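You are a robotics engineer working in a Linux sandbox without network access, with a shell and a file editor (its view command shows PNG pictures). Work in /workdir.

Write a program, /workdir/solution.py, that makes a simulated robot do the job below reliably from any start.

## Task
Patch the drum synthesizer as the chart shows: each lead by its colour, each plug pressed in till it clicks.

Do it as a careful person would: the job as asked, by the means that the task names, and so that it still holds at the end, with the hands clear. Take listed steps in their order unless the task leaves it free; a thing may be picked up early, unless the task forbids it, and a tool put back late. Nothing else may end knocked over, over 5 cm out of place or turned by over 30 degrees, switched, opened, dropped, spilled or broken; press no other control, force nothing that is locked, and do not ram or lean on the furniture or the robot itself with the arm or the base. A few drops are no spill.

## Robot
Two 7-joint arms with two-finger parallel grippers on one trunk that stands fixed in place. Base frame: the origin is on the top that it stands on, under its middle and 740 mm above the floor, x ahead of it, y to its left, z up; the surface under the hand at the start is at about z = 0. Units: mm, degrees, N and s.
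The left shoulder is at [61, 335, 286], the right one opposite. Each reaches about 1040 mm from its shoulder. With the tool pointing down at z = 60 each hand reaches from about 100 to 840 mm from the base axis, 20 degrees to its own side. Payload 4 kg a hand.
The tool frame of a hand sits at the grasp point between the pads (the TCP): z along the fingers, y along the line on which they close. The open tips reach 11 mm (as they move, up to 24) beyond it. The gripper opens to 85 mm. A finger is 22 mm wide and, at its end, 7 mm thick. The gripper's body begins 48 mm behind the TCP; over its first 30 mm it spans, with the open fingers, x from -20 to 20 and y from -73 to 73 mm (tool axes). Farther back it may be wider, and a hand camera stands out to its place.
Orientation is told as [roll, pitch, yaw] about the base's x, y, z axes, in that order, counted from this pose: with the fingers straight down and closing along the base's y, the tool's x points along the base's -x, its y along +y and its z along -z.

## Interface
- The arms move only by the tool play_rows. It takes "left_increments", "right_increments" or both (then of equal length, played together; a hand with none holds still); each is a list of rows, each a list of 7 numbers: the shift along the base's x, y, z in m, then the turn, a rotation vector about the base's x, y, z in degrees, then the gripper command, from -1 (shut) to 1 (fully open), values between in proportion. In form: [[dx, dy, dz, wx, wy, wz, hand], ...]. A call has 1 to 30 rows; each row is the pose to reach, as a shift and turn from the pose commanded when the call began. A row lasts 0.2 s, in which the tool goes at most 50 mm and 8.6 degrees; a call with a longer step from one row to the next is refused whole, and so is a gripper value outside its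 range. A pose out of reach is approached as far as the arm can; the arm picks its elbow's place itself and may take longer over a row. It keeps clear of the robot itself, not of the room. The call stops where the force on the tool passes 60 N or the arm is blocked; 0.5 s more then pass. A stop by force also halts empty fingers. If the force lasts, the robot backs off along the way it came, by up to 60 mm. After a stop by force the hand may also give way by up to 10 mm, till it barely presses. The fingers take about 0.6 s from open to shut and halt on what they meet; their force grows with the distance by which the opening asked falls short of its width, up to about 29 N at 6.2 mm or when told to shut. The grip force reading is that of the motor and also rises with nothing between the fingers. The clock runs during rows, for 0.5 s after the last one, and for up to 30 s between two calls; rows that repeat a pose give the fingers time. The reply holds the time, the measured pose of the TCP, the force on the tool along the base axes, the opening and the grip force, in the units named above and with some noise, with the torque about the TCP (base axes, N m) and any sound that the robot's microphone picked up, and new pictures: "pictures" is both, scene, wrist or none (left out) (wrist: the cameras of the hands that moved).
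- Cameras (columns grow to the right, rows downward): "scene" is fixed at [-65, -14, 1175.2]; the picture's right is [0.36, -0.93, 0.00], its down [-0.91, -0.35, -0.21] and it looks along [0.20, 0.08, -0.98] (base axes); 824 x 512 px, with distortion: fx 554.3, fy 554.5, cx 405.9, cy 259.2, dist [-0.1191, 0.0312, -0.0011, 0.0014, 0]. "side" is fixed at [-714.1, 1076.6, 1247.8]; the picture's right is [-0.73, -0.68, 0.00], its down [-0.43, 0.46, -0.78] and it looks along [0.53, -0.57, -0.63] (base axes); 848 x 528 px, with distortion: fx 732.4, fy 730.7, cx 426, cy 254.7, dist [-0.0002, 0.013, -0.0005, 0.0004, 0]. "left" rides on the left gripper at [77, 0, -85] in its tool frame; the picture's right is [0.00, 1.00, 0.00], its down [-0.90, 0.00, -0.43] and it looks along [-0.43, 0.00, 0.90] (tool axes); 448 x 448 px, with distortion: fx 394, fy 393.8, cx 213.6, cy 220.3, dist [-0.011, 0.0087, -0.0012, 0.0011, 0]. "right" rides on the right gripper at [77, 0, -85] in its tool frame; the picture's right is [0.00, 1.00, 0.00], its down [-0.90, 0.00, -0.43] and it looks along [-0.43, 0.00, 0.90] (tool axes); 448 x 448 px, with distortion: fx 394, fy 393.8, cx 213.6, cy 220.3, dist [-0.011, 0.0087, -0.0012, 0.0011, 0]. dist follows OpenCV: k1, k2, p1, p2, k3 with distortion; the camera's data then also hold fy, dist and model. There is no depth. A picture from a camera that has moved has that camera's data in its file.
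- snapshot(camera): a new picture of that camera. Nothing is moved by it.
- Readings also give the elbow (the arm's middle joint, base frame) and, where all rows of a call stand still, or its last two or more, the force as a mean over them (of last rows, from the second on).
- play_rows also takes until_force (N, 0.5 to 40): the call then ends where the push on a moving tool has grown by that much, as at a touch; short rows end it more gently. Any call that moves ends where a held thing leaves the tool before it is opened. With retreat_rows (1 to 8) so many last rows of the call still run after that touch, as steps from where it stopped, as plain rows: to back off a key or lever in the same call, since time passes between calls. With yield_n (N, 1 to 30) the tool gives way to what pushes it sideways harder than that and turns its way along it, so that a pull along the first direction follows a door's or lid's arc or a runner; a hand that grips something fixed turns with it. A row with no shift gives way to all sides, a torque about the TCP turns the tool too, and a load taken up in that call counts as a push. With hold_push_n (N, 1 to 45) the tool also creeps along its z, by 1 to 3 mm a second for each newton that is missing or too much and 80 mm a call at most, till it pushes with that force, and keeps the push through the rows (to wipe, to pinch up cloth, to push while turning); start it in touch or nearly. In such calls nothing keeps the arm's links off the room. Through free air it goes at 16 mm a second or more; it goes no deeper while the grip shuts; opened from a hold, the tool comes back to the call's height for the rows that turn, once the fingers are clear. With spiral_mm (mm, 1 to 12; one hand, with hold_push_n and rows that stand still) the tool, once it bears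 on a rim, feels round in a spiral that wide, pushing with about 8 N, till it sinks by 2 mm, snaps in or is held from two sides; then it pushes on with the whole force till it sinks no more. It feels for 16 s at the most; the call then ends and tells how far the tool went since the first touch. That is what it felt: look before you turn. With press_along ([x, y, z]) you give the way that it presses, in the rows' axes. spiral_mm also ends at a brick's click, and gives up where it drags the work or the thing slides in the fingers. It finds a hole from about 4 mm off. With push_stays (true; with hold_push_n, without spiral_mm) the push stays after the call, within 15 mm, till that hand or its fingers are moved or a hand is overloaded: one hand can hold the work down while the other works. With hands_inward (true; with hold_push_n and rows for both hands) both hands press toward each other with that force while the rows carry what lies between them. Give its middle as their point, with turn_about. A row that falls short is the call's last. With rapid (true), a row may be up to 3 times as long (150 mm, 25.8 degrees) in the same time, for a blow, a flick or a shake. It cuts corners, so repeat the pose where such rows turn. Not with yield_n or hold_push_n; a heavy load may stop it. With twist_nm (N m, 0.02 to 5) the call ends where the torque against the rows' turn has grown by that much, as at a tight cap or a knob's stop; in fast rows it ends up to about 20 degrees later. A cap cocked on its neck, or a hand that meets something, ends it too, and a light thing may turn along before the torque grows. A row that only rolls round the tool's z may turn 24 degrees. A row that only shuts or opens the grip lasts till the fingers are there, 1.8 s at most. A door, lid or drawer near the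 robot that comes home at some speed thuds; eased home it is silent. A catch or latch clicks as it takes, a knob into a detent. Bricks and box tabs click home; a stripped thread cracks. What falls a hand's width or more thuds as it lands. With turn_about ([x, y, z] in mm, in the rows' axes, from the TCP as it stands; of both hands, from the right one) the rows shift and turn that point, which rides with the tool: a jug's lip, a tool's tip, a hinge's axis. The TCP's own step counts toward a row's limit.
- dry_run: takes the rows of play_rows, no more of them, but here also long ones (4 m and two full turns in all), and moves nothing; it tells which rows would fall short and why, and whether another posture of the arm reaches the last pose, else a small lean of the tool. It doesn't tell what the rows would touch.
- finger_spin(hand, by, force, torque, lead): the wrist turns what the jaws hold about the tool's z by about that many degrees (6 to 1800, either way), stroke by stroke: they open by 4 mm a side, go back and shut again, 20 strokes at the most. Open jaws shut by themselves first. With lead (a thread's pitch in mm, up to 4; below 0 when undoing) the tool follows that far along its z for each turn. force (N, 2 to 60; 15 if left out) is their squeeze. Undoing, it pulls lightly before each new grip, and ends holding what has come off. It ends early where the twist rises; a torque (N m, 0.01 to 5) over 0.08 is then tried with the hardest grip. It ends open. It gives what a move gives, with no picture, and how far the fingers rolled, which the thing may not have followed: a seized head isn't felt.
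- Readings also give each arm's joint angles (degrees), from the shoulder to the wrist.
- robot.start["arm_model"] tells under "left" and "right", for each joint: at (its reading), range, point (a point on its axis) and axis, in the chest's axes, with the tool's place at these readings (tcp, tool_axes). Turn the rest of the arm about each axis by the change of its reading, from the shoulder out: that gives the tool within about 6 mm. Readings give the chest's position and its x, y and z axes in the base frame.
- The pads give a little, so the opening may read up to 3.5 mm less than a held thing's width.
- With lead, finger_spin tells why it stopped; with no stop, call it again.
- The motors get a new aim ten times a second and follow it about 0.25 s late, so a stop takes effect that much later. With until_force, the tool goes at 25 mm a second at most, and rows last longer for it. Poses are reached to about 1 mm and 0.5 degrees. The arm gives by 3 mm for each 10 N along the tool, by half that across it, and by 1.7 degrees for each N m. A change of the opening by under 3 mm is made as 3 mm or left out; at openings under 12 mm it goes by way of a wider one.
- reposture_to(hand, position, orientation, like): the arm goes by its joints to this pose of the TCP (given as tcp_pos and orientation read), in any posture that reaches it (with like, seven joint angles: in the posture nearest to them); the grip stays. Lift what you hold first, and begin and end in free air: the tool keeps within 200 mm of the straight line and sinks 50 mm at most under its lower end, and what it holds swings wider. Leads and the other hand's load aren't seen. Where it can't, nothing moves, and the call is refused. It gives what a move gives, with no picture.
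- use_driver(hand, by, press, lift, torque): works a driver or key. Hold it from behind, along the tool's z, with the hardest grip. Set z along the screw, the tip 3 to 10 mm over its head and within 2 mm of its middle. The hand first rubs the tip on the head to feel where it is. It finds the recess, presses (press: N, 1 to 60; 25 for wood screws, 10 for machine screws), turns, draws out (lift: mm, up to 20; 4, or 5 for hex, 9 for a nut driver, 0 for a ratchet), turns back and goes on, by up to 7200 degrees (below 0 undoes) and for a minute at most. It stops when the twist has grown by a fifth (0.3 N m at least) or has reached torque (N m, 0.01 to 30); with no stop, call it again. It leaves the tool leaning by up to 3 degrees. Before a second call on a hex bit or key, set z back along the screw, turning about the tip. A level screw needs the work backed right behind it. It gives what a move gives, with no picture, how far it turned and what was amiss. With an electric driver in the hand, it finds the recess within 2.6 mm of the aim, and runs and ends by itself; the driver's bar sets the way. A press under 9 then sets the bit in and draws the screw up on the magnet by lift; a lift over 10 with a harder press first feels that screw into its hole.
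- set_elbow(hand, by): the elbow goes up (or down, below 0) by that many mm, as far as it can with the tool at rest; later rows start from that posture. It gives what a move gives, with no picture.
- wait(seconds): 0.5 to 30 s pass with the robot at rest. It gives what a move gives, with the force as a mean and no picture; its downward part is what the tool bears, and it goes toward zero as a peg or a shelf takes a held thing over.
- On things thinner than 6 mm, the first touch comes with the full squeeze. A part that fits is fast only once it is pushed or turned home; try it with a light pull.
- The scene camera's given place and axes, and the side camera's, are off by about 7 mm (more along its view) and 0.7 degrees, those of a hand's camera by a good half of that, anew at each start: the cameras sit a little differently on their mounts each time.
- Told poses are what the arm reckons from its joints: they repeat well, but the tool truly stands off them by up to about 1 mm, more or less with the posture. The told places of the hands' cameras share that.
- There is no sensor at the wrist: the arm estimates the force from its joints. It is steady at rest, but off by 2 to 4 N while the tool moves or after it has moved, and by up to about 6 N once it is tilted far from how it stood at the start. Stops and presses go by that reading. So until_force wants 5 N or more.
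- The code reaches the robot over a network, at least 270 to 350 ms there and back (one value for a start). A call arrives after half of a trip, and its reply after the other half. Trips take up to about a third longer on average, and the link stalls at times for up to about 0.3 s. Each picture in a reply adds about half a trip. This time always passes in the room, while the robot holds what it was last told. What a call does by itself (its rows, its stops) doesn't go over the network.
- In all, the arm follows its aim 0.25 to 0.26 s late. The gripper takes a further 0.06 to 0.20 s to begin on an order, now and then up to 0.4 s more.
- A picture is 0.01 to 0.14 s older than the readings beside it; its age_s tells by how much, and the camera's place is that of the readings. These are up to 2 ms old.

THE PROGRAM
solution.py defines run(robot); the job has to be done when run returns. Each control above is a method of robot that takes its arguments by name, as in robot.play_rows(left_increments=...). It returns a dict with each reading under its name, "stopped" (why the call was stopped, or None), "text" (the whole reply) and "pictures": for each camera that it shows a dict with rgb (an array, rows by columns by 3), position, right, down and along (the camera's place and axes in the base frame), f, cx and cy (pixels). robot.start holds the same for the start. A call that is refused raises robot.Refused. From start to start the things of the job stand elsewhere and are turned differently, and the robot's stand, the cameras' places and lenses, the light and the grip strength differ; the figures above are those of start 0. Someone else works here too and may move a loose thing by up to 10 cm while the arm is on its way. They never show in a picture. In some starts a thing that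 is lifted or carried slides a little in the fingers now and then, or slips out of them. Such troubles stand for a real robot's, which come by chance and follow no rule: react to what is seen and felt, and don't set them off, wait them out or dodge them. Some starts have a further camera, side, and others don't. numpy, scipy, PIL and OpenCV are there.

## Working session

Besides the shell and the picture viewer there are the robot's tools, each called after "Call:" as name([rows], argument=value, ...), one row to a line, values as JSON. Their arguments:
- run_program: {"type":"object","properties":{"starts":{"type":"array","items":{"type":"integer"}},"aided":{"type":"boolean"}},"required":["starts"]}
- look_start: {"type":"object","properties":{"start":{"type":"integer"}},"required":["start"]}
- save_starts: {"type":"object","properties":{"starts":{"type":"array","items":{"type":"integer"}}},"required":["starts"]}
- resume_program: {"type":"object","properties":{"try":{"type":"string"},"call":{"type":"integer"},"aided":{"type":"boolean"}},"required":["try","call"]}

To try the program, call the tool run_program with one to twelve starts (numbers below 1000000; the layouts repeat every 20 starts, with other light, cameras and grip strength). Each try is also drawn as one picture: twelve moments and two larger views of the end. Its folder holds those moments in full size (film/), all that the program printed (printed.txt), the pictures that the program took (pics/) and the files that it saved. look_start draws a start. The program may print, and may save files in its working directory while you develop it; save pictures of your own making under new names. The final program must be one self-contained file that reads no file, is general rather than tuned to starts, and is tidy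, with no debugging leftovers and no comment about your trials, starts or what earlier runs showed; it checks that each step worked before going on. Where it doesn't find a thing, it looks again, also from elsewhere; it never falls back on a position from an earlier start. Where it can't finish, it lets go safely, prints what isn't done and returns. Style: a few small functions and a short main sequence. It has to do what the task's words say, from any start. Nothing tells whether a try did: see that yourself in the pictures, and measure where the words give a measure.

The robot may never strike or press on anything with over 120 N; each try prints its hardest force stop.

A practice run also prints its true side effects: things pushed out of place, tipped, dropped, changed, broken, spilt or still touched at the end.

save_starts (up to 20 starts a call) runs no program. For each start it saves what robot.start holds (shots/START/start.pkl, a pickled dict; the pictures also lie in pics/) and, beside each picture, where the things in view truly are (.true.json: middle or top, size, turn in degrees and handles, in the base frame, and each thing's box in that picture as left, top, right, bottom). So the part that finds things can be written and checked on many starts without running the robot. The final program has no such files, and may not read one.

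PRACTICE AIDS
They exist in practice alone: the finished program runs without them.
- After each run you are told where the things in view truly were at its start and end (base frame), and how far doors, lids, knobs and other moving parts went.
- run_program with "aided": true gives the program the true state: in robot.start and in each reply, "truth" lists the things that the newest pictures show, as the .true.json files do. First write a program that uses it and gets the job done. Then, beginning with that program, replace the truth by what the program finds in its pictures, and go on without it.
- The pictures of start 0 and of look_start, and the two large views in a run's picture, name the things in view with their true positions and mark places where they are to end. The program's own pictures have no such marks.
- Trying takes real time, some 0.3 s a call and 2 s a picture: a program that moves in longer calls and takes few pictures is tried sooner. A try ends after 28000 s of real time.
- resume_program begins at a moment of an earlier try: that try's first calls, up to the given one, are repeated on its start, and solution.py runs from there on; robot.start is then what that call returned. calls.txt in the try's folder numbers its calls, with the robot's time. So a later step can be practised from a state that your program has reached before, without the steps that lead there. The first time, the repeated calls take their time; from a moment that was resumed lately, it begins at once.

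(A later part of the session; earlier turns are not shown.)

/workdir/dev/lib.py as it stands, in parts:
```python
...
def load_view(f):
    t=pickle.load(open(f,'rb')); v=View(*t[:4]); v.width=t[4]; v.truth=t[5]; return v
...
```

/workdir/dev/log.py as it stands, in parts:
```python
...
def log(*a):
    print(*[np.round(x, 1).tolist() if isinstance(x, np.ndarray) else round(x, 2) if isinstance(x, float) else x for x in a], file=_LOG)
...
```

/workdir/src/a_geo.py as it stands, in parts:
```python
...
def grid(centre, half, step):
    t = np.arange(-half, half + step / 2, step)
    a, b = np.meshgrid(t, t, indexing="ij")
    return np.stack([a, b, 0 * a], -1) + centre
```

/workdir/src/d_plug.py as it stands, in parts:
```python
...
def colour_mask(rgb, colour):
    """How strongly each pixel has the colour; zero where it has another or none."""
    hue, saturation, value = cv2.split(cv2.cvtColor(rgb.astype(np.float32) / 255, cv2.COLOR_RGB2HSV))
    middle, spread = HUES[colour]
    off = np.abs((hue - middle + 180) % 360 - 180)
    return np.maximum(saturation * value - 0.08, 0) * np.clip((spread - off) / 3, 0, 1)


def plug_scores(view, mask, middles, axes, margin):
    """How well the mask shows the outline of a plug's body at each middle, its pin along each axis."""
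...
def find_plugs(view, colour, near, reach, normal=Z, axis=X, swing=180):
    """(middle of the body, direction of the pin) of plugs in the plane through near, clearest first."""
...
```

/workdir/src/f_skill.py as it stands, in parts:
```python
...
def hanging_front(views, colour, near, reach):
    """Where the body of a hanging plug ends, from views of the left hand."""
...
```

```bash
cd /workdir && cat src/f_skill.py src/g_main.py dev/log.py dev/build.sh dev/show.sh dev/lib.py
```

```text
# ---------------------------------------------------------------- looking round

PARK = {"left": (np.array([380, 480, 380]), downward(heading(-30))),
        "right": (np.array([540, -380, 450]), downward(X))}
TABLE_VIEWS = [("left", (290, -170, 300), -90, 25), ("left", (360, 430, 330), 0, 0),
               ("right", (450, -100, 350), 0, 10), ("left", (430, 220, 380), 0, 10),
               ("right", (250, 80, 330), 0, 0), ("right", (400, -420, 330), 0, 0)]


class Bench:
    """The two arms, the panel as last seen, and the jacks that hold a plug, with its colour."""

    def __init__(self, robot):
        readings = dict(robot.start)
        self.left, self.right = Arm(robot, "left", readings), Arm(robot, "right", readings)
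        self.panel, self.plugged = None, {}


def holds(arm):
    return arm.opening == 0 and arm.width > 2


def ramp(rows):
    return [*np.linspace(1 / rows, 1, rows), 1]


def park(arm):
    """Draw an empty hand back and up, and take it out of the other's way."""
    p, R = PARK[arm.hand]
    if np.linalg.norm(arm.p - p) > 10:
        if arm.opening == 0:
            arm.grip(24)
        if arm.p[2] < 280 or arm.R[2, 2] > -0.5:
            arm.play(-100 * arm.R[:, 2], ramp(5))
        if arm.p[2] < 280:
            arm.play((300 - arm.p[2]) * Z, ramp(7))
        arm.travel(p, R)


def look_from(bench, hand, p, side, lean):
    arm, other = (bench.left, bench.right) if hand == "left" else (bench.right, bench.left)
    park(other)
    if arm.p[2] < 280:
        park(arm)
    arm.travel(np.array(p, float), downward(heading(side), lean))
    return arm.look()


def wake(arm):
    """Take the arm from its first pose to its parking place, calibrating its camera on the way."""
    views = [arm.look()]
    arm.play((400 - arm.p[2]) * Z, ramp(6))
    views.append(arm.look())
    arm.travel(*PARK[arm.hand])
    calibrate(arm, views + [arm.look()])


def find_chart(bench):
    for x, y in ((460, 250), (460, 340), (440, 160), (460, 430), (380, 250), (520, 280)):
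        patch = read_chart(look_from(bench, "left", (x, y, 460), -150, 0))
        if patch:
            return patch
    raise Trouble("the chart could not be read")


def find_panel(bench):
    for p in ((310, 80, 330), (330, 170, 330), (330, -30, 330), (400, 80, 380)):
        view = look_from(bench, "right", p, 0, 0)
        panel, seen = fit_panel(view, find_stripes(view, view.tcp - 70 * X))
        if len(seen) >= 5:
            return panel
    raise Trouble("the synthesizer was not found")


def lying_plugs(bench, view, colour, near, reach):
    """Plugs of the colour that lie on the table or on the synthesizer."""
    return [(middle, pin) for floor, on_top in ((0, False), (PANEL_Z - 2, True))
            for middle, pin in find_plugs(view, colour, np.r_[near[:2], floor + PLUG_RADIUS], reach)
            if on_top == (bench.panel.gap(middle * [1, 1, 0]) == 0)]


# ---------------------------------------------------------------- picking up

HAND = np.array([[0, 0, 10, 8], [0, 0, -20, 26], [0, 0, -60, 42], [0, 0, -110, 45], [70, 0, -100, 38],  # spheres:
                 [-40, 0, -85, 25], [0, 0, -170, 45], [0, 0, -240, 45], [0, 0, -310, 55]])            # x, y, z, radius


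def clearance(bench, p, R):
    """The least gap between a hand and the table, the synthesizer, its plugs and the robot's posts."""
    middles = p + HAND[:, :3] @ R.T
    posts = [(arm.chain.point[1], radius, low) for arm in (bench.left, bench.right)
             for radius, low in ((50, 0), (85, 260))] + [(np.array([10, 0, 900]), 50, 0)]
    posts += [(bench.panel.jacks[jack] + 50 * Z, 6, 0) for jack in bench.plugged]
    gaps = [middles[:, 2], bench.panel.gap(middles)]
    for top, radius, low in posts:
        gaps.append(np.linalg.norm(middles - np.clip(middles, [*top[:2], low], top), axis=1) - radius)
    return (np.min(gaps, 0) - HAND[:, 3]).min()


def grasp_pose(plug, by_pin, side, lean, roll, twist):
    middle, pin = plug
    R = turn(Z, twist) @ turn(pin, roll) @ downward(side * pin, lean)
    if by_pin:
        p = middle + (BODY / 2 + PIN_GRIP[0]) * pin - 19 * R[:, 2]
    else:
        p = middle - R @ [-7.5 * np.clip(lean / 20, -1, 1), 0, 19]
    return p + max(0, 0.25 * abs(roll) - 0.5) * Z, R


def plan_grasp(bench, plugs):
    """The plug and the style of the easiest free grasp: by the pin if that can be done, else by the body."""
    styles = [(True, -1, 0, roll, twist) for roll in (0, -8, 8) for twist in (0, -15, 15)]
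    styles += [(False, side, lean, roll, twist) for side in (1, -1) for lean in (0, 15, -15, 30, -30, 42)
               for roll in (0, -10, 10) for twist in (0, -30, 30)]
    for style in sorted(styles, key=lambda s: 60 * (not s[0]) + abs(s[2]) + 2 * abs(s[3]) + abs(s[4])):
        for plug in plugs:
            p, R = grasp_pose(plug, *style)
            poses = (p, p - 45 * R[:, 2], p - 45 * R[:, 2] + 130 * Z)
            if all(clearance(bench, q, R) > 0 and bench.left.chain.posture(q, R) is not None for q in poses):
                return plug, style
    raise Trouble("no plug of the lead can be reached")


def find_lead(bench, colour):
    for pose in TABLE_VIEWS:
        view = look_from(bench, *pose)
        plugs = lying_plugs(bench, view, colour, view.on_plane([224, 190], 0 * Z)[0], 330)
        if plugs:
            return plugs
    raise Trouble("the lead was not found")


def pick_up(bench, colour):
    """Take a plug of the lead in the left hand."""
    plugs = find_lead(bench, colour)
    plugs = [plugs[k] for k in np.random.permutation(len(plugs))]
    arm, (plug, style) = bench.left, plan_grasp(bench, plugs)
    log('GRASP', plug[0], plug[1], style)
    park(bench.right)
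    p, R = grasp_pose(plug, *style)
    arm.opening = 17 if style[0] else 23 + abs(style[-1]) / 4
    arm.travel(p - 45 * R[:, 2] + 130 * Z, R)
    arm.move(p - 45 * R[:, 2])
    seen = [again for again in lying_plugs(bench, arm.look(), colour, plug[0], 16) if again[1] @ plug[1] > 0.9]
    if not seen:
        raise Trouble("the plug has moved")
    p, R = grasp_pose(seen[0], *style)
    arm.move(p - 15 * R[:, 2], R, pace=15)
    arm.play(p - arm.p, ramp(5), until_force=10)
    if arm.p[2] < p[2] + 3:
        arm.grip(0)
    arm.play(-45 * R[:, 2], ramp(4))
    if not holds(arm):
        raise Trouble("the grasp missed the plug")


def lay_out(arm):
    """Put a plug that is held by its body down where its pin can be reached."""
    spot = np.array([335, 440, 0]) if arm.p[1] > 150 else np.array([360, -170, 0])
    try:
        arm.move(arm.p + 70 * Z)
        arm.move(spot + 130 * Z, downward(arm.R[:, 0]))
    finally:
        arm.play((38 - arm.p[2]) * Z, ramp(8), until_force=10)
        arm.grip(26)


# ---------------------------------------------------------------- turning a plug upright

PIN_GRIP = np.array([13, 0, 17])        # the front of the plug's body in the left tool's frame
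GRIP_LEAN, PIN_TIP = 12, np.array([3.95, 0, 42.6])      # the plug's slant and tip in the right tool's frame
OFFER = turn(Y, -30) @ -Z               # where the pin points as it is handed over
FACE = np.cross(OFFER, Y)               # the side from which the right hand comes
OFFERING = tool_axes(-Y, -OFFER)
PRESSING = downward(X, -GRIP_LEAN)


def offer_pose(front):
    return front - OFFERING @ PIN_GRIP, OFFERING


def body_grip(front, pin):
    R = tool_axes(pin - np.tan(np.radians(GRIP_LEAN)) * FACE, FACE)
    return front + PIN * pin - R @ PIN_TIP, R


def lift_lead(bench):
    """Lift the lead clear with the left hand and offer the plug."""
    left = bench.left
    park(bench.right)
    if left.R[2, 2] < -0.5:
        left.move(np.r_[left.p[:2], max(left.p[2], 200)])
        high = np.array([390, np.clip(left.p[1], -150, 400), 390])
        left.move(high)
        if left.R[:, 0] @ Y > -0.7:
            left.travel(high, downward(-Y))
    else:
        left.move(np.r_[max(left.p[0], 350), left.p[1], 390])
    left.move(*offer_pose(np.array([395, -40, 400])))
    bench.right.move(np.array([490, -180, 480]), downward(X, 18))


def hand_over(bench, colour):
    """The right hand takes the offered plug by its body, and the left hand lets go of the pin."""
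    left, right = bench.left, bench.right
    front = left.p + left.R @ PIN_GRIP
    p, R = body_grip(front, OFFER)
    if right.opening == 0:
        right.grip(32)
    right.opening = 32
    right.move(np.r_[right.p[:2], max(right.p[2], p[2] + 70)])
    right.move(p - 45 * R[:, 2] + 75 * FACE, R)
    seen = find_plugs(right.look(), colour, front - BODY / 2 * OFFER, 20, FACE, OFFER, 50)
    if not seen:
        raise Trouble("the offered plug was not seen")
    middle, pin = seen[0]
    p, R = body_grip(middle + BODY / 2 * pin, unit(pin + OFFER))
    right.move(p - 25 * R[:, 2] + 30 * FACE, R)
    right.move(p, R, pace=12)
    right.grip(0)
    if not 10 < right.width < 14:
        right.grip(32)
        right.move(p - 25 * R[:, 2] + 30 * FACE)
        raise Trouble("the right hand missed the plug's body")
    left.grip(24)
    left.move(left.p + 45 * Y)
    left.move(left.p + 70 * Y)


def crossing(origins, points):
    """The point nearest to the lines from the origins through the points."""
    across = [np.eye(3) - np.outer(unit(b - a), unit(b - a)) for a, b in zip(origins, points)]
    return np.linalg.solve(sum(across), sum(M @ a for M, a in zip(across, origins)))


def hanging_front(views, colour, near, reach):
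    """Where the body of a hanging plug ends, from views of the left hand."""
    for reach in (reach, 20):
        fronts = []
        for view in views:
            seen = find_plugs(view, colour, near, reach, Y, -Z, 20)
            if not seen:
                raise Trouble("the hanging plug was not seen")
            fronts.append(seen[0][0] + BODY / 2 * seen[0][1])
        front = crossing([view.origin for view in views], fronts) if len(views) > 1 else fronts[0]
        near = front + BODY / 2 * Z
    return front


def catch_other_end(bench, colour):
    """Let the lead hang from the right hand, and take the pin of its lower plug with the left."""
    left, right, R = bench.left, bench.right, tool_axes(-Y, Z)
    if left.opening == 0:
        left.grip(24)
    left.move(np.r_[left.p[0], max(left.p[1], right.p[1] + 130), left.p[2]])
    right.move(np.r_[right.p[:2], max(right.p[2], 400)])
    right.move(np.array([410, -40, 515]), downward(X, 18))
    near, views = right.p + [-38, 0, -313], []
    left.opening = 50
    for side in (30, -30):
        left.move(near + [side, 130, -10], R)
        views.append(left.look())
    front = hanging_front(views, colour, near, 80)
    left.opening, views = 34, []
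    for side in (-18, 18):
        left.move(front - R @ PIN_GRIP + [side, 50, 0])
        views.append(left.look())
    front = hanging_front(views, colour, front + BODY / 2 * Z, 25)
    left.move(front - R @ PIN_GRIP + 35 * Y)
    left.move(front - R @ PIN_GRIP, pace=12)
    left.grip(0)
    if not 2 < left.width < 5:
        left.grip(34)
        raise Trouble("the left hand missed the hanging pin")
    move_together({left: (left.p + 130 * Z, R), right: (left.p + [10, -130, 200], PRESSING)})


# ---------------------------------------------------------------- plugging in

def above(jack, height):
    """The right hand's pose with the pin's tip that high over a jack."""
    return jack + height * Z - PRESSING @ PIN_TIP, PRESSING


def beside(jack, height):
    """The left hand's pose as it holds the other end of the lead near a jack."""
    return offer_pose(np.array([max(jack[0] + 100, 300), jack[1] + 120, jack[2] + height]))


def bring_over(bench, jack):
    """Carry the lead in both hands to over the jack, looking where the synthesizer is now."""
    left, right = bench.left, bench.right
    move_together({left: beside(bench.panel.jacks[jack], 280), right: above(bench.panel.jacks[jack] + 70 * X, 250)})
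    view = right.look()
    panel, seen = fit_panel(view, find_stripes(view, view.tcp - 70 * X))
    if len(seen) >= 4:
        bench.panel = panel
    move_together({left: beside(bench.panel.jacks[jack], 270), right: above(bench.panel.jacks[jack], 230)})
    move_together({left: beside(bench.panel.jacks[jack], 150), right: above(bench.panel.jacks[jack], 110)})


def plug_in(bench, colour, jack):
    right = bench.right
    right.move(*above(bench.panel.jacks[jack], 90))
    right.move(*above(bench.panel.jacks[jack], 45))
    panel, seen = fit_panel(right.look(), bench.panel, 8, 2)
    if len(seen) < 2:
        raise Trouble("the jacks are not where they were")
    hole = panel.jacks[jack]
    right.move(*above(hole, 12), pace=10)
    right.move(*above(hole, 4), pace=4)
    right.look()
    reply = right.play(fractions=[1] * 10, hold_push_n=30, press_along=[0, 0, -1], spiral_mm=3)
    log('SEAT', colour, jack, len(seen), panel.jacks[jack] - bench.panel.jacks[jack], right.p + right.R @ PIN_TIP - hole, reply.get('heard'))
    if reply.get("heard") != "snap" and 'heard: snap' not in reply['text']:
        right.play(40 * Z, ramp(5))
        raise Trouble("the plug did not click")
    bench.plugged[jack] = colour
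    right.grip(26)
    right.play(40 * Z + 15 * X, ramp(5))
    right.look()
    right.play(100 * Z + 30 * X, ramp(5))


def pull_out(bench, jack):
    raise Trouble("no pull out yet")


# ---------------------------------------------------------------- the job

def next_step(bench, colour, jacks):
    """Do what the lead needs next, going by what the hands hold."""
    left, right = bench.left, bench.right
    empty = [jack for jack in sorted(jacks, reverse=True) if jack not in bench.plugged]
    if holds(right) and len(empty) == 1:
        park(left)
        plug_in(bench, colour, empty[0])
    elif holds(right) and holds(left):
        bring_over(bench, empty[0])
        plug_in(bench, colour, empty[0])
    elif holds(right):
        catch_other_end(bench, colour)
    elif holds(left) and left.width > 5:
        lay_out(left)
    elif holds(left):
        if len(empty) == 2:
            lift_lead(bench)
        hand_over(bench, colour)
    elif len(empty) == 1:
        pull_out(bench, next(jack for jack in jacks if jack in bench.plugged))
    else:
        pick_up(bench, colour)


def patch_lead(bench, colour, jacks):
    troubles = 0
    while troubles < 3 and any(jack not in bench.plugged for jack in jacks):
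        try:
            next_step(bench, colour, jacks)
        except (Trouble, bench.left.robot.Refused) as trouble:
            log('TROUBLE', colour, trouble)
            side(bench)
            troubles += 1
    if troubles == 3: raise Trouble(colour)


def side(bench):
    robot = bench.left.robot
    for cam in ('scene', 'side'):
        if cam in robot.start['pictures']:
            cv2.imwrite('%s%03d.png' % (cam, robot.n), robot.snapshot(camera=cam)['pictures'][cam]['rgb'][:, :, ::-1])


def run(robot):
    bench = Bench(robot)
    wake(bench.left)
    wake(bench.right)
    patch = find_chart(bench)
    bench.panel = find_panel(bench)
    for colour, jacks in patch.items():
        patch_lead(bench, colour, jacks)
        look_from(bench, "right", bench.panel.centre + [150, 0, 260], 0, -10)
    park(bench.right)
    park(bench.left)

# ---- practice-only logging wrapper
import pickle as _pk, traceback as _tb, sys as _sys
_LOG = open('log.txt', 'w', buffering=1)
def log(*a):
    print(*[np.round(x, 1).tolist() if isinstance(x, np.ndarray) else round(x, 2) if isinstance(x, float) else x for x in a], file=_LOG)
class _Proxy:
    def __init__(s, r): s._r = r; s.start = r.start; s.Refused = r.Refused; s.n = 0
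    def __getattr__(s, name):
        def call(**kw):
            f = _sys._getframe(1); chain = []
            while f and f.f_code.co_name not in ('run', '<module>'):
                chain.append(f.f_code.co_name); f = f.f_back
            chain = [c for c in chain[::-1] if c not in ('play', 'move_together')]
            try: rep = getattr(s._r, name)(**kw)
            except Exception as e:
                log('REFUSED', '/'.join(chain), name, str(e)[:300]); raise
            s.n += 1
            if name == 'dry_run': return rep
            hands = [h for h in ('left', 'right') if h + '_increments' in kw or kw.get('hand') == h]
            known = ('t', 'left', 'right', 'chest', 'truth')
            extra = [l for l in rep['text'].split('\n') if l and not l.startswith(known)]
            log(s.n, 't%.0f' % rep.get('t', -1), '/'.join(chain[-3:]), *['%s p%s F%s w%s q%s' % (h[0], rep[h + '_tcp_pos'], np.round(rep[h + '_contact_force']).astype(int).tolist(), rep[h + '_grip_width'], np.round(rep[h + '_joint angles']).astype(int).tolist()) for h in hands], *extra)
            return rep
        return call
_look = Arm.look
def _logged_look(s):
    v = _look(s); n = s.robot.n
    _pk.dump((v.picture, v.tcp, v.R, s.mount, s.width, s.readings.get('truth')), open('v%03d.pkl' % n, 'wb'))
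    cv2.imwrite('v%03d.png' % n, v.rgb[:, :, ::-1]); return v
Arm.look = _logged_look
_run = run
def run(robot):
    try: _run(_Proxy(robot))
    except Exception: log(_tb.format_exc()); print('EXC', _tb.format_exc()[-300:])
#!/bin/bash
# usage: build.sh [final | extra files]
cd /workdir
if [ "$1" = final ]; then cat src/*.py > solution.py; else cat src/*.py "$@" dev/log.py > solution.py; fi
python3 -m py_compile solution.py
#!/bin/bash
# show.sh rundir from to
grep -v '^ ' /workdir/runs/$1/log.txt | sed 's/_logged_look\///; s/array//g; s/np.int64//g; s/, /,/g' | cut -c1-${4:-300} | sed -n "${2:-1},${3:-\$}p"
import glob,pickle,json,sys
for _f in sorted(glob.glob('/workdir/src/*.py')): exec(open(_f).read())
np.set_printoptions(precision=1,suppress=True,linewidth=170)
def load_view(f):
    t=pickle.load(open(f,'rb')); v=View(*t[:4]); v.width=t[4]; v.truth=t[5]; return v
def start(s): return pickle.load(open(f'/workdir/shots/{s}/start.pkl','rb'))
```

View /workdir/start0/pics/000_scene.png

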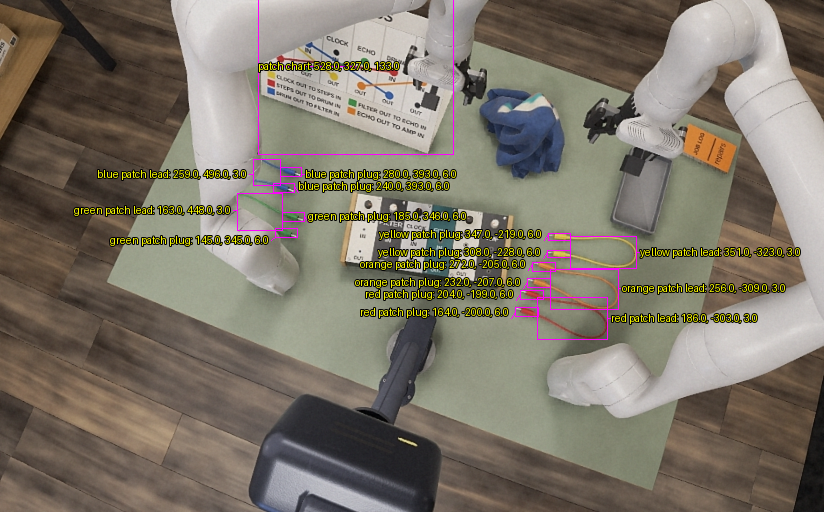

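```bash
cd /workdir && ls runs/010_start0 | head -100 | tr '\n' ' '; echo; dev/show.sh 010_start0 1 110 210; nproc
```

```text
calls.txt film film.png log.txt pics printed.txt scene032.png scene058.png scene296.png scene314.png scene332.png side033.png side059.png side297.png side315.png side333.png solution.py v001.pkl v001.png v003.pkl v003.png v005.pkl v005.png v006.pkl v006.png v008.pkl v008.png v010.pkl v010.png v012.pkl v012.png v015.pkl v015.png v018.pkl v018.png v021.pkl v021.png v032.pkl v032.png v041.pkl v041.png v052.pkl v052.png v054.pkl v054.png v056.pkl v056.png v058.pkl v058.png v065.pkl v065.png v067.pkl v067.png v069.pkl v069.png v071.pkl v071.png v077.pkl v077.png v082.pkl v082.png v085.pkl v085.png v089.pkl v089.png v093.pkl v093.png v105.pkl v105.png v108.pkl v108.png v112.pkl v112.png v117.pkl v117.png v120.pkl v120.png v123.pkl v123.png v134.pkl v134.png v145.pkl v145.png v147.pkl v147.png v149.pkl v149.png v151.pkl v151.png v157.pkl v157.png v162.pkl v162.png v165.pkl v165.png v169.pkl v169.png v173.pkl v173.png v185.pkl 
1 t1 wake/look l p[447.7,105.3,261.0] F[0,0,0] w85.1 q[11,24,-28,88,12,71,140]
2 t3 wake l p[447.4,105.4,400.6] F[0,-1,1] w85.1 q[12,21,-29,66,10,95,142]
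3 t5 wake/look l p[447.5,105.5,400.3] F[0,-1,1] w85.1 q[12,21,-29,66,10,95,142]
4 t11 wake/travel l p[379.6,479.7,379.9] F[1,-1,0] w85.1 q[-72,11,-56,86,9,88,46]
5 t12 wake/look l p[379.9,479.5,379.9] F[1,-1,0] w85.1 q[-72,11,-56,86,9,88,46]
6 t13 wake/look r p[409.0,-210.0,351.8] F[0,1,0] w85.1 q[-34,21,-73,88,20,86,140]
7 t15 wake r p[408.5,-210.2,400.2] F[-2,2,-1] w85.1 q[-33,19,-74,80,19,94,141]
8 t17 wake/look r p[408.6,-210.3,399.9] F[-2,2,-1] w85.1 q[-33,20,-74,80,19,94,141]
9 t25 wake/travel r p[539.9,-379.8,449.7] F[-1,4,-1] w85.1 q[-24,30,-41,46,20,109,-6]
10 t26 wake/look r p[539.9,-379.9,449.7] F[-1,4,-1] w85.1 q[-24,30,-41,46,20,109,-6]
11 t31 find_chart/look_from/travel l p[459.6,249.9,460.3] F[0,0,1] w85.1 q[-28,28,-76,60,29,110,114]
12 t32 look_from/look l p[459.6,250.0,460.2] F[0,0,1] w85.1 q[-28,28,-76,60,29,110,114]
13 t37 look_from/park/travel l p[380.0,479.8,379.7] F[1,-1,2] w85.1 q[-73,11,-58,86,9,88,45]
14 t41 find_panel/look_from/travel r p[309.8,80.1,330.1] F[-1,3,0] w85.1 q[36,28,-40,72,18,86,-73]
15 t42 look_from/look r p[310.2,79.8,330.1] F[-1,3,0] w85.1 q[36,28,-40,72,18,86,-73]
16 t47 look_from/park/travel r p[539.5,-380.4,449.9] F[1,2,0] w85.1 q[-23,30,-40,46,20,110,-6]
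17 t52 find_lead/look_from/travel l p[289.9,-170.1,299.8] F[0,-1,0] w85.1 q[24,28,-52,88,17,51,13]
18 t54 look_from/look l p[290.2,-169.8,299.7] F[0,-1,0] w85.1 q[24,28,-52,89,17,51,14]
GRASP [347.3,-221.1,6.0] [-0.2,1.0,0.0] (True,-1,0,0,0)
19 t57 next_step/pick_up/travel l p[341.2,-195.7,199.9] F[0,-1,2] w85.1 q[48,48,-31,60,23,78,1]
20 t58 next_step/pick_up/move l p[341.2,-196.0,70.2] F[-1,-2,0] w17.0 q[49,55,-28,70,26,61,-2]
21 t60 pick_up/look l p[341.3,-196.0,70.1] F[-1,-2,0] w17.0 q[49,55,-28,70,26,61,-2]
22 t61 next_step/pick_up/move l p[341.1,-195.0,39.9] F[-2,-1,0] w17.0 q[49,57,-27,71,26,58,-2]
23 t63 patch_lead/next_step/pick_up l p[340.6,-195.2,24.7] F[-1,-1,1] w17.0 q[49,59,-26,71,27,56,-3]
24 t66 next_step/pick_up/grip l p[340.7,-195.2,25.0] F[-1,-1,1] w3.3 q[49,59,-26,71,27,56,-3]
25 t67 patch_lead/next_step/pick_up l p[340.8,-195.6,70.7] F[-1,-1,-2] w3.3 q[49,55,-27,70,25,61,-2]
26 t69 next_step/lift_lead/move l p[340.8,-195.2,199.3] F[0,-1,0] w3.3 q[48,47,-30,60,22,78,1]
27 t71 next_step/lift_lead/move l p[390.0,-150.0,390.8] F[1,0,1] w3.3 q[49,45,-29,27,22,111,14]
28 t76 next_step/lift_lead/move l p[401.8,-23.4,387.5] F[-1,-1,0] w3.3 q[-39,79,-99,122,5,6,101]
29 t78 next_step/lift_lead/move r p[489.8,-180.0,479.8] F[1,2,-2] w85.1 q[-10,12,-46,67,19,89,-32]
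30 t80 next_step/hand_over/move r p[490.7,-180.0,496.4] F[-1,2,-2] w31.4 q[-9,13,-46,64,19,92,-32]
31 t82 next_step/hand_over/move r p[435.8,-40.1,505.8] F[0,3,-1] w31.4 q[18,20,-48,54,31,101,-54]
32 t83 hand_over/look r p[435.9,-40.4,506.0] F[0,3,-1] w31.4 q[18,20,-48,54,31,101,-54]
TROUBLE yellow the offered plug was not seen
33 t-1 patch_lead/side
34 t-1 patch_lead/side
35 t87 lift_lead/park/travel r p[540.0,-380.7,450.0] F[0,3,-1] w31.4 q[-24,30,-41,46,20,110,-6]
36 t89 next_step/lift_lead/move l p[401.8,-23.2,390.8] F[-1,-1,0] w3.3 q[-39,79,-100,122,5,6,100]
37 t90 next_step/lift_lead/move l p[401.8,-23.2,388.1] F[-1,-1,0] w3.3 q[-39,79,-99,122,5,6,101]
38 t92 next_step/lift_lead/move r p[489.8,-179.6,479.8] F[-1,3,0] w31.4 q[-11,12,-47,67,19,89,-32]
39 t93 next_step/hand_over/move r p[490.0,-179.9,497.0] F[1,4,1] w31.4 q[-10,13,-47,63,20,92,-32]
40 t95 next_step/hand_over/move r p[436.5,-39.4,506.0] F[-3,4,-1] w31.4 q[19,20,-46,54,31,101,-54]
41 t96 hand_over/look r p[436.5,-39.8,506.2] F[-2,4,-1] w31.4 q[19,20,-46,54,30,101,-54]
42 t98 next_step/hand_over/move r p[402.9,-42.1,466.5] F[1,3,0] w31.4 q[16,16,-49,67,29,95,-60]
43 t100 next_step/hand_over/move r p[384.9,-42.9,428.1] F[0,4,-1] w31.4 q[16,14,-49,76,27,89,-63]
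44 t102 next_step/hand_over/grip r p[385.3,-42.4,427.8] F[1,5,0] w11.8 q[15,14,-49,76,27,88,-63]
45 t104 next_step/hand_over/grip l p[401.4,-22.9,387.8] F[-2,-1,0] w24.1 q[-39,79,-99,122,5,6,101]
46 t105 next_step/hand_over/move l p[401.0,21.8,388.6] F[-2,-2,0] w24.1 q[-46,81,-101,123,6,12,100]
47 t106 next_step/hand_over/move l p[401.6,91.8,388.4] F[-1,0,1] w24.1 q[-57,83,-103,122,4,25,102]
48 t107 next_step/catch_other_end/move l p[400.9,91.6,388.3] F[0,0,0] w24.1 q[-57,83,-103,122,4,25,102]
49 t109 next_step/catch_other_end/move r p[385.6,-42.7,427.1] F[-1,6,0] w11.8 q[16,14,-49,76,27,89,-63]
50 t110 next_step/catch_other_end/move r p[410.2,-40.0,514.9] F[0,3,-1] w11.8 q[20,17,-48,56,30,102,-56]
51 t112 next_step/catch_other_end/move l p[402.2,89.8,191.6] F[0,-1,0] w50.0 q[-58,102,-78,122,7,24,100]
52 t114 catch_other_end/look l p[402.3,89.8,191.9] F[0,0,0] w50.0 q[-58,101,-78,122,7,24,100]
53 t115 next_step/catch_other_end/move l p[341.9,90.1,192.0] F[-1,-1,1] w50.0 q[-62,102,-74,132,9,18,101]
54 t116 catch_other_end/look l p[342.2,90.0,192.0] F[-1,-1,1] w50.0 q[-62,102,-74,132,9,18,101]
55 t118 next_step/catch_other_end/move l p[356.8,-13.4,183.5] F[-1,0,1] w34.0 q[-42,106,-76,130,11,0,100]
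56 t119 catch_other_end/look l p[356.8,-13.3,183.5] F[-1,0,1] w34.0 q[-42,106,-76,130,11,0,100]
57 t121 next_step/catch_other_end/move l p[392.7,-13.8,183.5] F[-2,-1,2] w34.0 q[-42,105,-78,124,10,6,99]
58 t122 catch_other_end/look l p[392.6,-13.7,183.4] F[-2,-1,2] w34.0 q[-42,105,-78,124,10,6,99]
TROUBLE yellow the hanging plug was not seen
59 t-1 patch_lead/side
60 t-1 patch_lead/side
61 t125 next_step/catch_other_end/move l p[392.5,90.2,183.7] F[0,0,0] w34.0 q[-58,102,-76,123,6,24,103]
62 t126 next_step/catch_other_end/move r p[410.0,-40.2,515.0] F[0,3,0] w11.8 q[20,17,-48,56,30,102,-56]
63 t127 next_step/catch_other_end/move r p[409.7,-39.6,515.0] F[2,3,-1] w11.8 q[20,18,-48,55,30,103,-56]
64 t128 next_step/catch_other_end/move l p[402.1,90.6,191.9] F[-1,-1,0] w50.0 q[-58,101,-77,122,5,25,102]
65 t130 catch_other_end/look l p[402.0,90.6,191.8] F[-1,-1,0] w50.0 q[-58,101,-77,122,5,24,102]
66 t131 next_step/catch_other_end/move l p[341.6,90.1,192.6] F[0,-1,0] w50.0 q[-62,102,-74,132,8,18,103]
67 t132 catch_other_end/look l p[341.5,90.2,192.5] F[0,-2,0] w50.0 q[-62,102,-74,132,8,18,103]
68 t134 next_step/catch_other_end/move l p[355.2,1.9,188.2] F[-2,0,0] w34.0 q[-45,105,-76,131,9,2,102]
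69 t135 catch_other_end/look l p[355.5,2.3,188.1] F[-2,0,0] w34.0 q[-45,105,-76,131,9,2,102]
70 t137 next_step/catch_other_end/move l p[392.7,3.3,187.9] F[-2,-2,0] w34.0 q[-44,104,-78,124,8,9,100]
71 t138 catch_other_end/look l p[392.4,3.2,187.8] F[-2,-2,0] w34.0 q[-44,104,-78,124,8,9,100]
72 t139 next_step/catch_other_end/move l p[374.9,-13.0,188.4] F[1,1,0] w34.0 q[-42,105,-78,127,9,3,101]
73 t141 next_step/catch_other_end/move l p[375.1,-48.5,189.1] F[-1,1,1] w34.0 q[-36,105,-79,126,9,-2,100]
74 t143 next_step/catch_other_end/grip l p[375.4,-48.4,189.0] F[0,0,1] w3.3 q[-35,105,-79,126,9,-2,100]
75 t145 patch_lead/next_step/catch_other_end l p[375.2,-48.2,319.0] F[-1,0,0] w3.3 q[-34,87,-92,129,-1,-5,88] r p[385.0,-178.5,389.4] F[-1,3,0] w11.8 q[-11,20,-49,75,8,101,-36]
76 t148 patch_lead/next_step/bring_over l p[306.2,201.6,318.2] F[-1,-1,0] w3.3 q[-82,94,-99,132,8,41,105] r p[250.4,64.9,342.1] F[0,2,0] w11.8 q[29,29,-49,73,10,90,-75]
77 t149 bring_over/look r p[250.6,64.6,342.3] F[0,2,0] w11.8 q[29,29,-49,73,10,90,-75]
78 t151 patch_lead/next_step/bring_over l p[306.2,201.5,308.8] F[-1,0,1] w3.3 q[-82,96,-97,132,10,41,106] r p[180.3,64.2,322.1] F[0,3,0] w11.8 q[31,25,-51,83,8,83,-81]
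79 t153 patch_lead/next_step/bring_over l p[306.5,201.3,188.6] F[0,0,0] w3.3 q[-85,108,-80,129,23,45,116] r p[180.4,64.2,202.7] F[-1,4,0] w11.8 q[33,32,-48,97,13,64,-83]
80 t154 next_step/plug_in/move r p[180.8,64.7,183.0] F[0,1,2] w11.8 q[34,33,-47,99,14,61,-84]
81 t156 next_step/plug_in/move r p[180.3,63.8,137.1] F[-2,0,-1] w11.8 q[36,37,-44,103,16,54,-84]
82 t157 plug_in/look r p[180.3,63.8,137.2] F[-2,0,-1] w11.8 q[36,37,-44,103,16,54,-84]
83 t159 next_step/plug_in/move r p[181.0,64.5,104.3] F[0,1,0] w11.8 q[38,40,-41,105,18,48,-85]
84 t160 next_step/plug_in/move r p[181.4,64.4,96.8] F[0,3,0] w11.8 q[38,41,-41,105,19,48,-86]
85 t161 plug_in/look r p[181.5,64.4,97.0] F[0,3,0] w11.8 q[38,41,-41,105,19,48,-86]
86 t166 patch_lead/next_step/plug_in r p[182.1,64.4,79.1] F[-1,0,0] w11.8 q[39,43,-39,105,19,47,-85] heard: snap stopped in row 10 (right hand): it sank and bears again,or is held from two sides; the commanded 
SEAT yellow 5 6 [0.3,-0.2,0.0] [0.7,-0.3,-13.3] snap
87 t168 next_step/plug_in/grip r p[182.2,64.5,79.4] F[-1,1,1] w25.5 q[39,43,-39,104,19,47,-85]
88 t170 patch_lead/next_step/plug_in r p[197.1,64.9,119.7] F[-2,2,-1] w25.5 q[36,40,-41,101,16,54,-82]
89 t171 plug_in/look r p[197.0,64.7,119.5] F[-2,2,-1] w25.5 q[36,40,-41,101,16,54,-82]
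90 t173 patch_lead/next_step/plug_in r p[227.1,64.7,219.7] F[0,3,-1] w25.5 q[31,33,-46,90,12,71,-77]
91 t175 next_step/hand_over/move r p[226.6,64.2,296.6] F[0,2,0] w31.4 q[30,29,-48,81,9,83,-76]
92 t177 next_step/hand_over/move r p[340.9,185.1,307.6] F[0,3,-2] w31.4 q[54,38,-33,61,37,85,-84]
93 t178 hand_over/look r p[341.0,184.8,307.9] F[-1,3,-2] w31.4 q[54,38,-33,61,37,85,-84]
94 t180 next_step/hand_over/move r p[308.7,180.2,264.7] F[-1,2,0] w31.4 q[53,36,-36,74,39,74,-92]
95 t181 next_step/hand_over/move r p[290.0,181.5,226.0] F[0,3,1] w31.4 q[55,37,-34,80,41,69,-97]
96 t183 next_step/hand_over/grip r p[290.0,181.4,226.4] F[0,2,1] w11.8 q[55,37,-34,80,41,69,-97]
97 t185 next_step/hand_over/grip l p[306.4,201.2,188.5] F[0,0,0] w24.1 q[-85,108,-80,129,24,45,116]
98 t186 next_step/hand_over/move l p[306.4,246.4,188.8] F[0,-1,1] w24.1 q[-90,107,-81,124,21,55,117]
99 t188 next_step/hand_over/move l p[306.2,316.0,189.0] F[-1,-2,1] w24.1 q[-95,106,-84,115,17,70,120]
100 t190 patch_lead/next_step/park l p[306.8,415.8,188.9] F[-1,-1,1] w24.1 q[-98,103,-86,99,14,88,123]
101 t192 patch_lead/next_step/park l p[306.9,415.4,300.3] F[-1,-1,0] w24.1 q[-97,93,-94,101,3,86,116]
102 t197 next_step/park/travel l p[379.8,479.4,380.3] F[0,-1,0] w24.1 q[-73,11,-58,86,10,88,44]
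103 t199 next_step/plug_in/move r p[206.6,179.8,182.7] F[1,3,0] w11.8 q[45,47,-45,74,20,73,-87]
104 t200 next_step/plug_in/move r p[206.6,180.0,137.6] F[-1,2,-1] w11.8 q[45,50,-43,78,21,66,-87]
105 t201 plug_in/look r p[206.7,179.9,137.7] F[-1,2,-1] w11.8 q[45,50,-43,78,21,66,-87]
106 t204 next_step/plug_in/move r p[206.5,179.6,103.9] F[0,2,-1] w11.8 q[46,52,-43,80,24,62,-88]
2
```

```bash
cd /workdir && cat dev/mont.py; python3 dev/mont.py 4 448 runs/010_start0/v052.png runs/010_start0/v054.png runs/010_start0/v056.png runs/010_start0/v058.png; cat > dev/t10.py <<'EOF'
exec(open('/workdir/dev/lib.py').read())
vs=[load_view('/workdir/runs/010_start0/v%03d.pkl'%n) for n in (52,54,56,58,65,67,69,71)]
for v in vs:
    print([ (t['name'],t.get('middle')) for t in v.truth if 'yellow patch plug' in t['name']])
near=np.array([410.2,-40,514.9])+[-38,0,-313]
f=hanging_front(vs[:2],'yellow',near,80); print(f)
for v in vs[2:4]:
    print(find_plugs(v,'yellow',f+13*Z,25,Y,-Z,20))
EOF
python3 dev/t10.py
```

```text
import sys,cv2,numpy as np
def mont(files,out,cols=3,size=None):
    ims=[cv2.imread(f) if isinstance(f,str) else f for f in files]
    if size: ims=[cv2.resize(i,(int(i.shape[1]*size/i.shape[0]),size),interpolation=cv2.INTER_CUBIC if size>i.shape[0] else cv2.INTER_AREA) for i in ims]
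    h=max(i.shape[0] for i in ims); w=max(i.shape[1] for i in ims)
    rows=(len(ims)+cols-1)//cols
    o=np.zeros((rows*h,cols*w,3),np.uint8)
    for k,i in enumerate(ims):
        i=i.copy()
        if isinstance(files[k],str): cv2.putText(i,files[k].split('/')[-1][:-4],(4,14),0,0.5,(255,0,255),1)
        o[k//cols*h:k//cols*h+i.shape[0],k%cols*w:k%cols*w+i.shape[1]]=i
    cv2.imwrite(out,o)
if __name__=='__main__':
    mont(sys.argv[3:],'/workdir/w/a.png',int(sys.argv[1]),int(sys.argv[2]))
[('yellow patch plug', None), ('yellow patch plug', None)]
[('yellow patch plug', None), ('yellow patch plug', None)]
[('yellow patch plug', None), ('yellow patch plug', None)]
[('yellow patch plug', None), ('yellow patch plug', None)]
[('yellow patch plug', None), ('yellow patch plug', None)]
[('yellow patch plug', None), ('yellow patch plug', None)]
[('yellow patch plug', None), ('yellow patch plug', None)]
[('yellow patch plug', None), ('yellow patch plug', None)]
[374.6 -80.6 196.5]
[(array([370.4, -80.6, 208.3]), array([ 0.,  0., -1.]))]
[(array([376.1, -80.6, 206. ]), array([ 0.1,  0. , -1. ]))]
```

View /workdir/w/a.png

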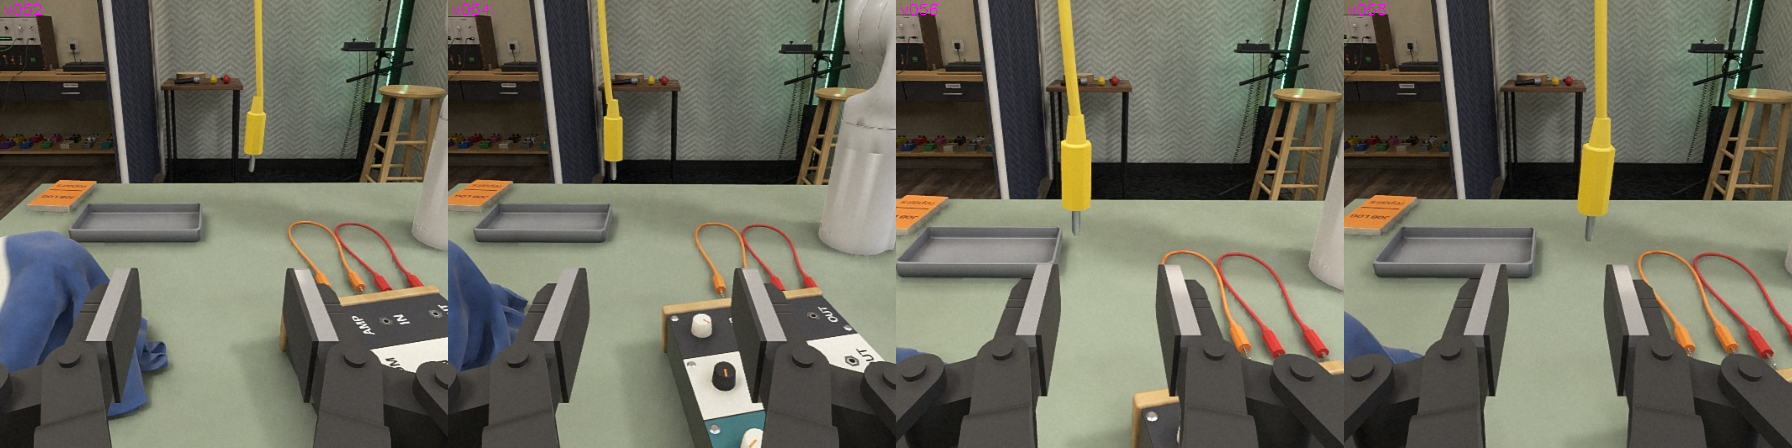

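```bash
cd /workdir && cat > dev/t10.py <<'EOF'
exec(open('/workdir/dev/lib.py').read())
for run in ('010_start0','010_start1'):
  L=[l.split() for l in open(f'/workdir/runs/{run}/log.txt') if 'catch_other_end' in l and 'look' in l]
  for l in L:
    v=load_view(f'/workdir/runs/{run}/v%03d.pkl'%int(l[0]))
    ps=[t for t in v.truth if 'patch plug' in t['name'] and 120<[x for k,x in t.items() if k in('middle','top','center','position','centre')][0][2]<300] if 0 else None
    if l is L[0]: print([t for t in v.truth if 'plug' in t['name']][0])
    print(l[0],l[1],[ (t['name'][:3],np.round(list(t.values())[1],1)) for t in v.truth if 'plug' in t['name'] and 120<list(t.values())[1][2]<300])
EOF
python3 dev/t10.py
```

```text
{'name': 'yellow patch plug', 'centre': [374.0, -73.0, 212.0], 'size': [12.0, 12.0, 50.0], 'yaw': 10.0, 'tilt': 3, 'foot_top_z': [187.0, 238.0]}
52 t114 [('yel', array([374., -73., 212.]))]
54 t116 [('yel', array([374., -60., 212.]))]
56 t119 [('yel', array([369., -68., 212.]))]
58 t122 [('yel', array([378., -65., 212.]))]
65 t130 [('yel', array([374., -61., 212.]))]
67 t132 [('yel', array([374., -70., 212.]))]
69 t135 [('yel', array([375., -64., 212.]))]
71 t138 [('yel', array([374., -69., 212.]))]
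145 t286 [('red', array([375., -78., 205.]))]
147 t289 [('red', array([374., -78., 205.]))]
149 t292 [('red', array([374., -78., 205.]))]
151 t294 [('red', array([374., -78., 205.]))]
228 t463 [('blu', array([370., -77., 213.]))]
230 t465 [('blu', array([370., -77., 213.]))]
232 t468 [('blu', array([371., -77., 213.]))]
234 t471 [('blu', array([371., -77., 213.]))]
{'name': 'yellow patch plug', 'centre': [414.0, -40.0, 498.0], 'size': [12.0, 12.0, 50.0], 'yaw': -90.0, 'tilt': 30, 'foot_top_z': [473.0, 523.0]}
43 t104 [('yel', array([371., -76., 206.]))]
45 t107 [('yel', array([371., -76., 206.]))]
47 t110 [('yel', array([372., -77., 206.]))]
49 t113 [('yel', array([372., -77., 206.]))]
132 t284 [('red', array([371., -77., 205.]))]
134 t287 [('red', array([372., -77., 205.]))]
136 t290 [('red', array([372., -77., 205.]))]
138 t293 [('red', array([372., -77., 205.]))]
215 t467 [('blu', array([372., -78., 214.]))]
217 t470 [('blu', array([372., -78., 214.]))]
219 t473 [('blu', array([372., -78., 214.]))]
221 t476 [('blu', array([372., -78., 214.]))]
340 t786 [('gre', array([375., -79., 213.]))]
342 t789 [('gre', array([375., -79., 213.]))]
344 t792 [('gre', array([375., -79., 213.]))]
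346 t795 [('gre', array([375., -79., 213.]))]
```

```bash
cd /workdir && cat > dev/t10.py <<'EOF'
exec(open('/workdir/dev/lib.py').read())
import time
def depth_scan(view,colour,middle,pin):
    mask=colour_mask(view.rgb,colour)
    ray=middle-view.origin; d=np.linalg.norm(ray); ray/=d
    out=[]
    for s in np.arange(-30,31,3):
        ms=middle+s*ray+grid(0,1.5,0.25).reshape(-1,3)@np.array([Z,X,Y])
        sc=plug_scores(view,mask,ms,np.tile(pin,(len(ms),1)),0.3)
        out.append((sc.max(),*ms[sc.argmax()]))
    return np.array(out)
for run in ('010_start0','010_start1'):
  L=[l.split() for l in open(f'/workdir/runs/{run}/log.txt') if 'catch_other_end' in l and 'look' in l]
  for l in L:
    v=load_view(f'/workdir/runs/{run}/v%03d.pkl'%int(l[0]))
    t=[t for t in v.truth if 'plug' in t['name'] and 120<t['centre'][2]<300][0]
    col=t['name'].split()[0]; c=np.array(t['centre'])
    seen=find_plugs(v,col,c,30,Y,-Z,20)
    o=depth_scan(v,col,*seen[0])
    w=np.maximum(o[:,0]-o[:,0].max()+0.1,0)
    print(l[0],col,round(np.linalg.norm(v.origin-c)),w@o[:,1:]/w.sum()-c,(100*o[::2,0]).astype(int))
EOF
python3 dev/t10.py
```

```text
52 yellow 263 [1.2 4.  3.1] [34 41 45 48 50 49 48 44 37 30 24]
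54 yellow 251 [-1.9 -6.  -0.4] [23 30 37 43 47 50 50 49 47 44 37]
56 yellow 155 [ 0.6 -2.9  0.6] [22 22 27 29 49 65 66 52 29 21 20]
58 yellow 152 [0.1 4.5 3.1] [21 21 26 54 68 63 41 28 26 20 19]
65 yellow 252 [0.4 6.4 3.8] [35 43 48 49 51 51 47 41 34 27 21]
67 yellow 261 [ 0.3 -2.5  1.4] [27 34 41 46 49 50 50 49 46 39 32]
69 yellow 169 [-0.3 -2.2  1.1] [21 21 27 32 53 62 61 49 30 22 20]
71 yellow 174 [0.9 4.3 4.1] [20 22 35 54 62 60 46 31 25 21 19]
145 red 269 [0.6 5.9 3.4] [34 43 50 50 50 49 47 45 38 31 24]
147 red 270 [ 0.4 -4.7 -0.6] [27 34 40 46 49 50 49 48 48 45 38]
149 red 163 [ 0.6 -4.1 -1. ] [22 22 27 32 52 65 69 58 40 21 19]
151 red 164 [0.6 2.3 2.1] [22 22 27 49 67 69 54 34 27 20 19]
228 blue 267 [ 0.3 -2.6  0.8] [26 33 42 48 52 53 54 51 47 44 38]
230 blue 266 [ 1.  -6.6 -0.5] [28 32 39 45 48 52 54 53 50 46 38]
232 blue 168 [ 0.1 -4.1 -0.4] [22 22 27 32 50 67 70 57 38 22 20]
234 blue 168 [-0.   0.8  2. ] [21 21 27 46 61 65 58 42 28 21 20]
43 yellow 261 [0.3 2.5 3.7] [32 39 43 47 49 50 49 44 37 31 25]
45 yellow 260 [ 0.3 -6.7  1.4] [25 30 36 43 48 50 50 49 48 45 39]
47 yellow 161 [ 0.  -5.   0.3] [22 22 26 30 43 63 66 59 37 22 20]
49 yellow 162 [-0.2  2.3  3.3] [21 21 28 45 65 65 52 31 27 21 20]
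132 red 261 [-0.1  2.5  3.6] [25 35 46 52 53 52 50 48 41 33 26]
134 red 261 [  1.6 -11.   -0.9] [24 30 35 39 43 46 48 48 47 46 43]
136 red 169 [ 0.5 -6.  -0.5] [22 22 27 31 44 62 68 64 48 24 19]
138 red 169 [0.1 1.1 2.6] [22 22 29 48 65 69 59 41 27 21 19]
215 blue 261 [-0.7 -5.5  1.5] [24 28 37 46 53 56 55 54 51 47 40]
217 blue 260 [ 0.5 -8.5  0. ] [26 30 36 42 47 52 55 55 52 46 38]
219 blue 162 [-0.5 -1.9  1.8] [23 23 27 37 58 69 68 50 31 21 21]
221 blue 162 [ 0.2 -0.1  1.8] [22 22 26 41 62 71 63 44 28 21 20]
340 green 262 [-0.3 -2.2  2.9] [25 32 40 47 51 51 50 49 46 42 35]
342 green 262 [  1.2 -11.7   0.3] [25 25 29 37 44 50 53 53 52 50 44]
344 green 162 [-0.  -4.7  0.7] [23 22 27 30 45 65 69 56 35 22 21]
346 green 162 [-0.7 -0.3  2.4] [22 23 27 38 62 71 64 42 27 21 21]
```

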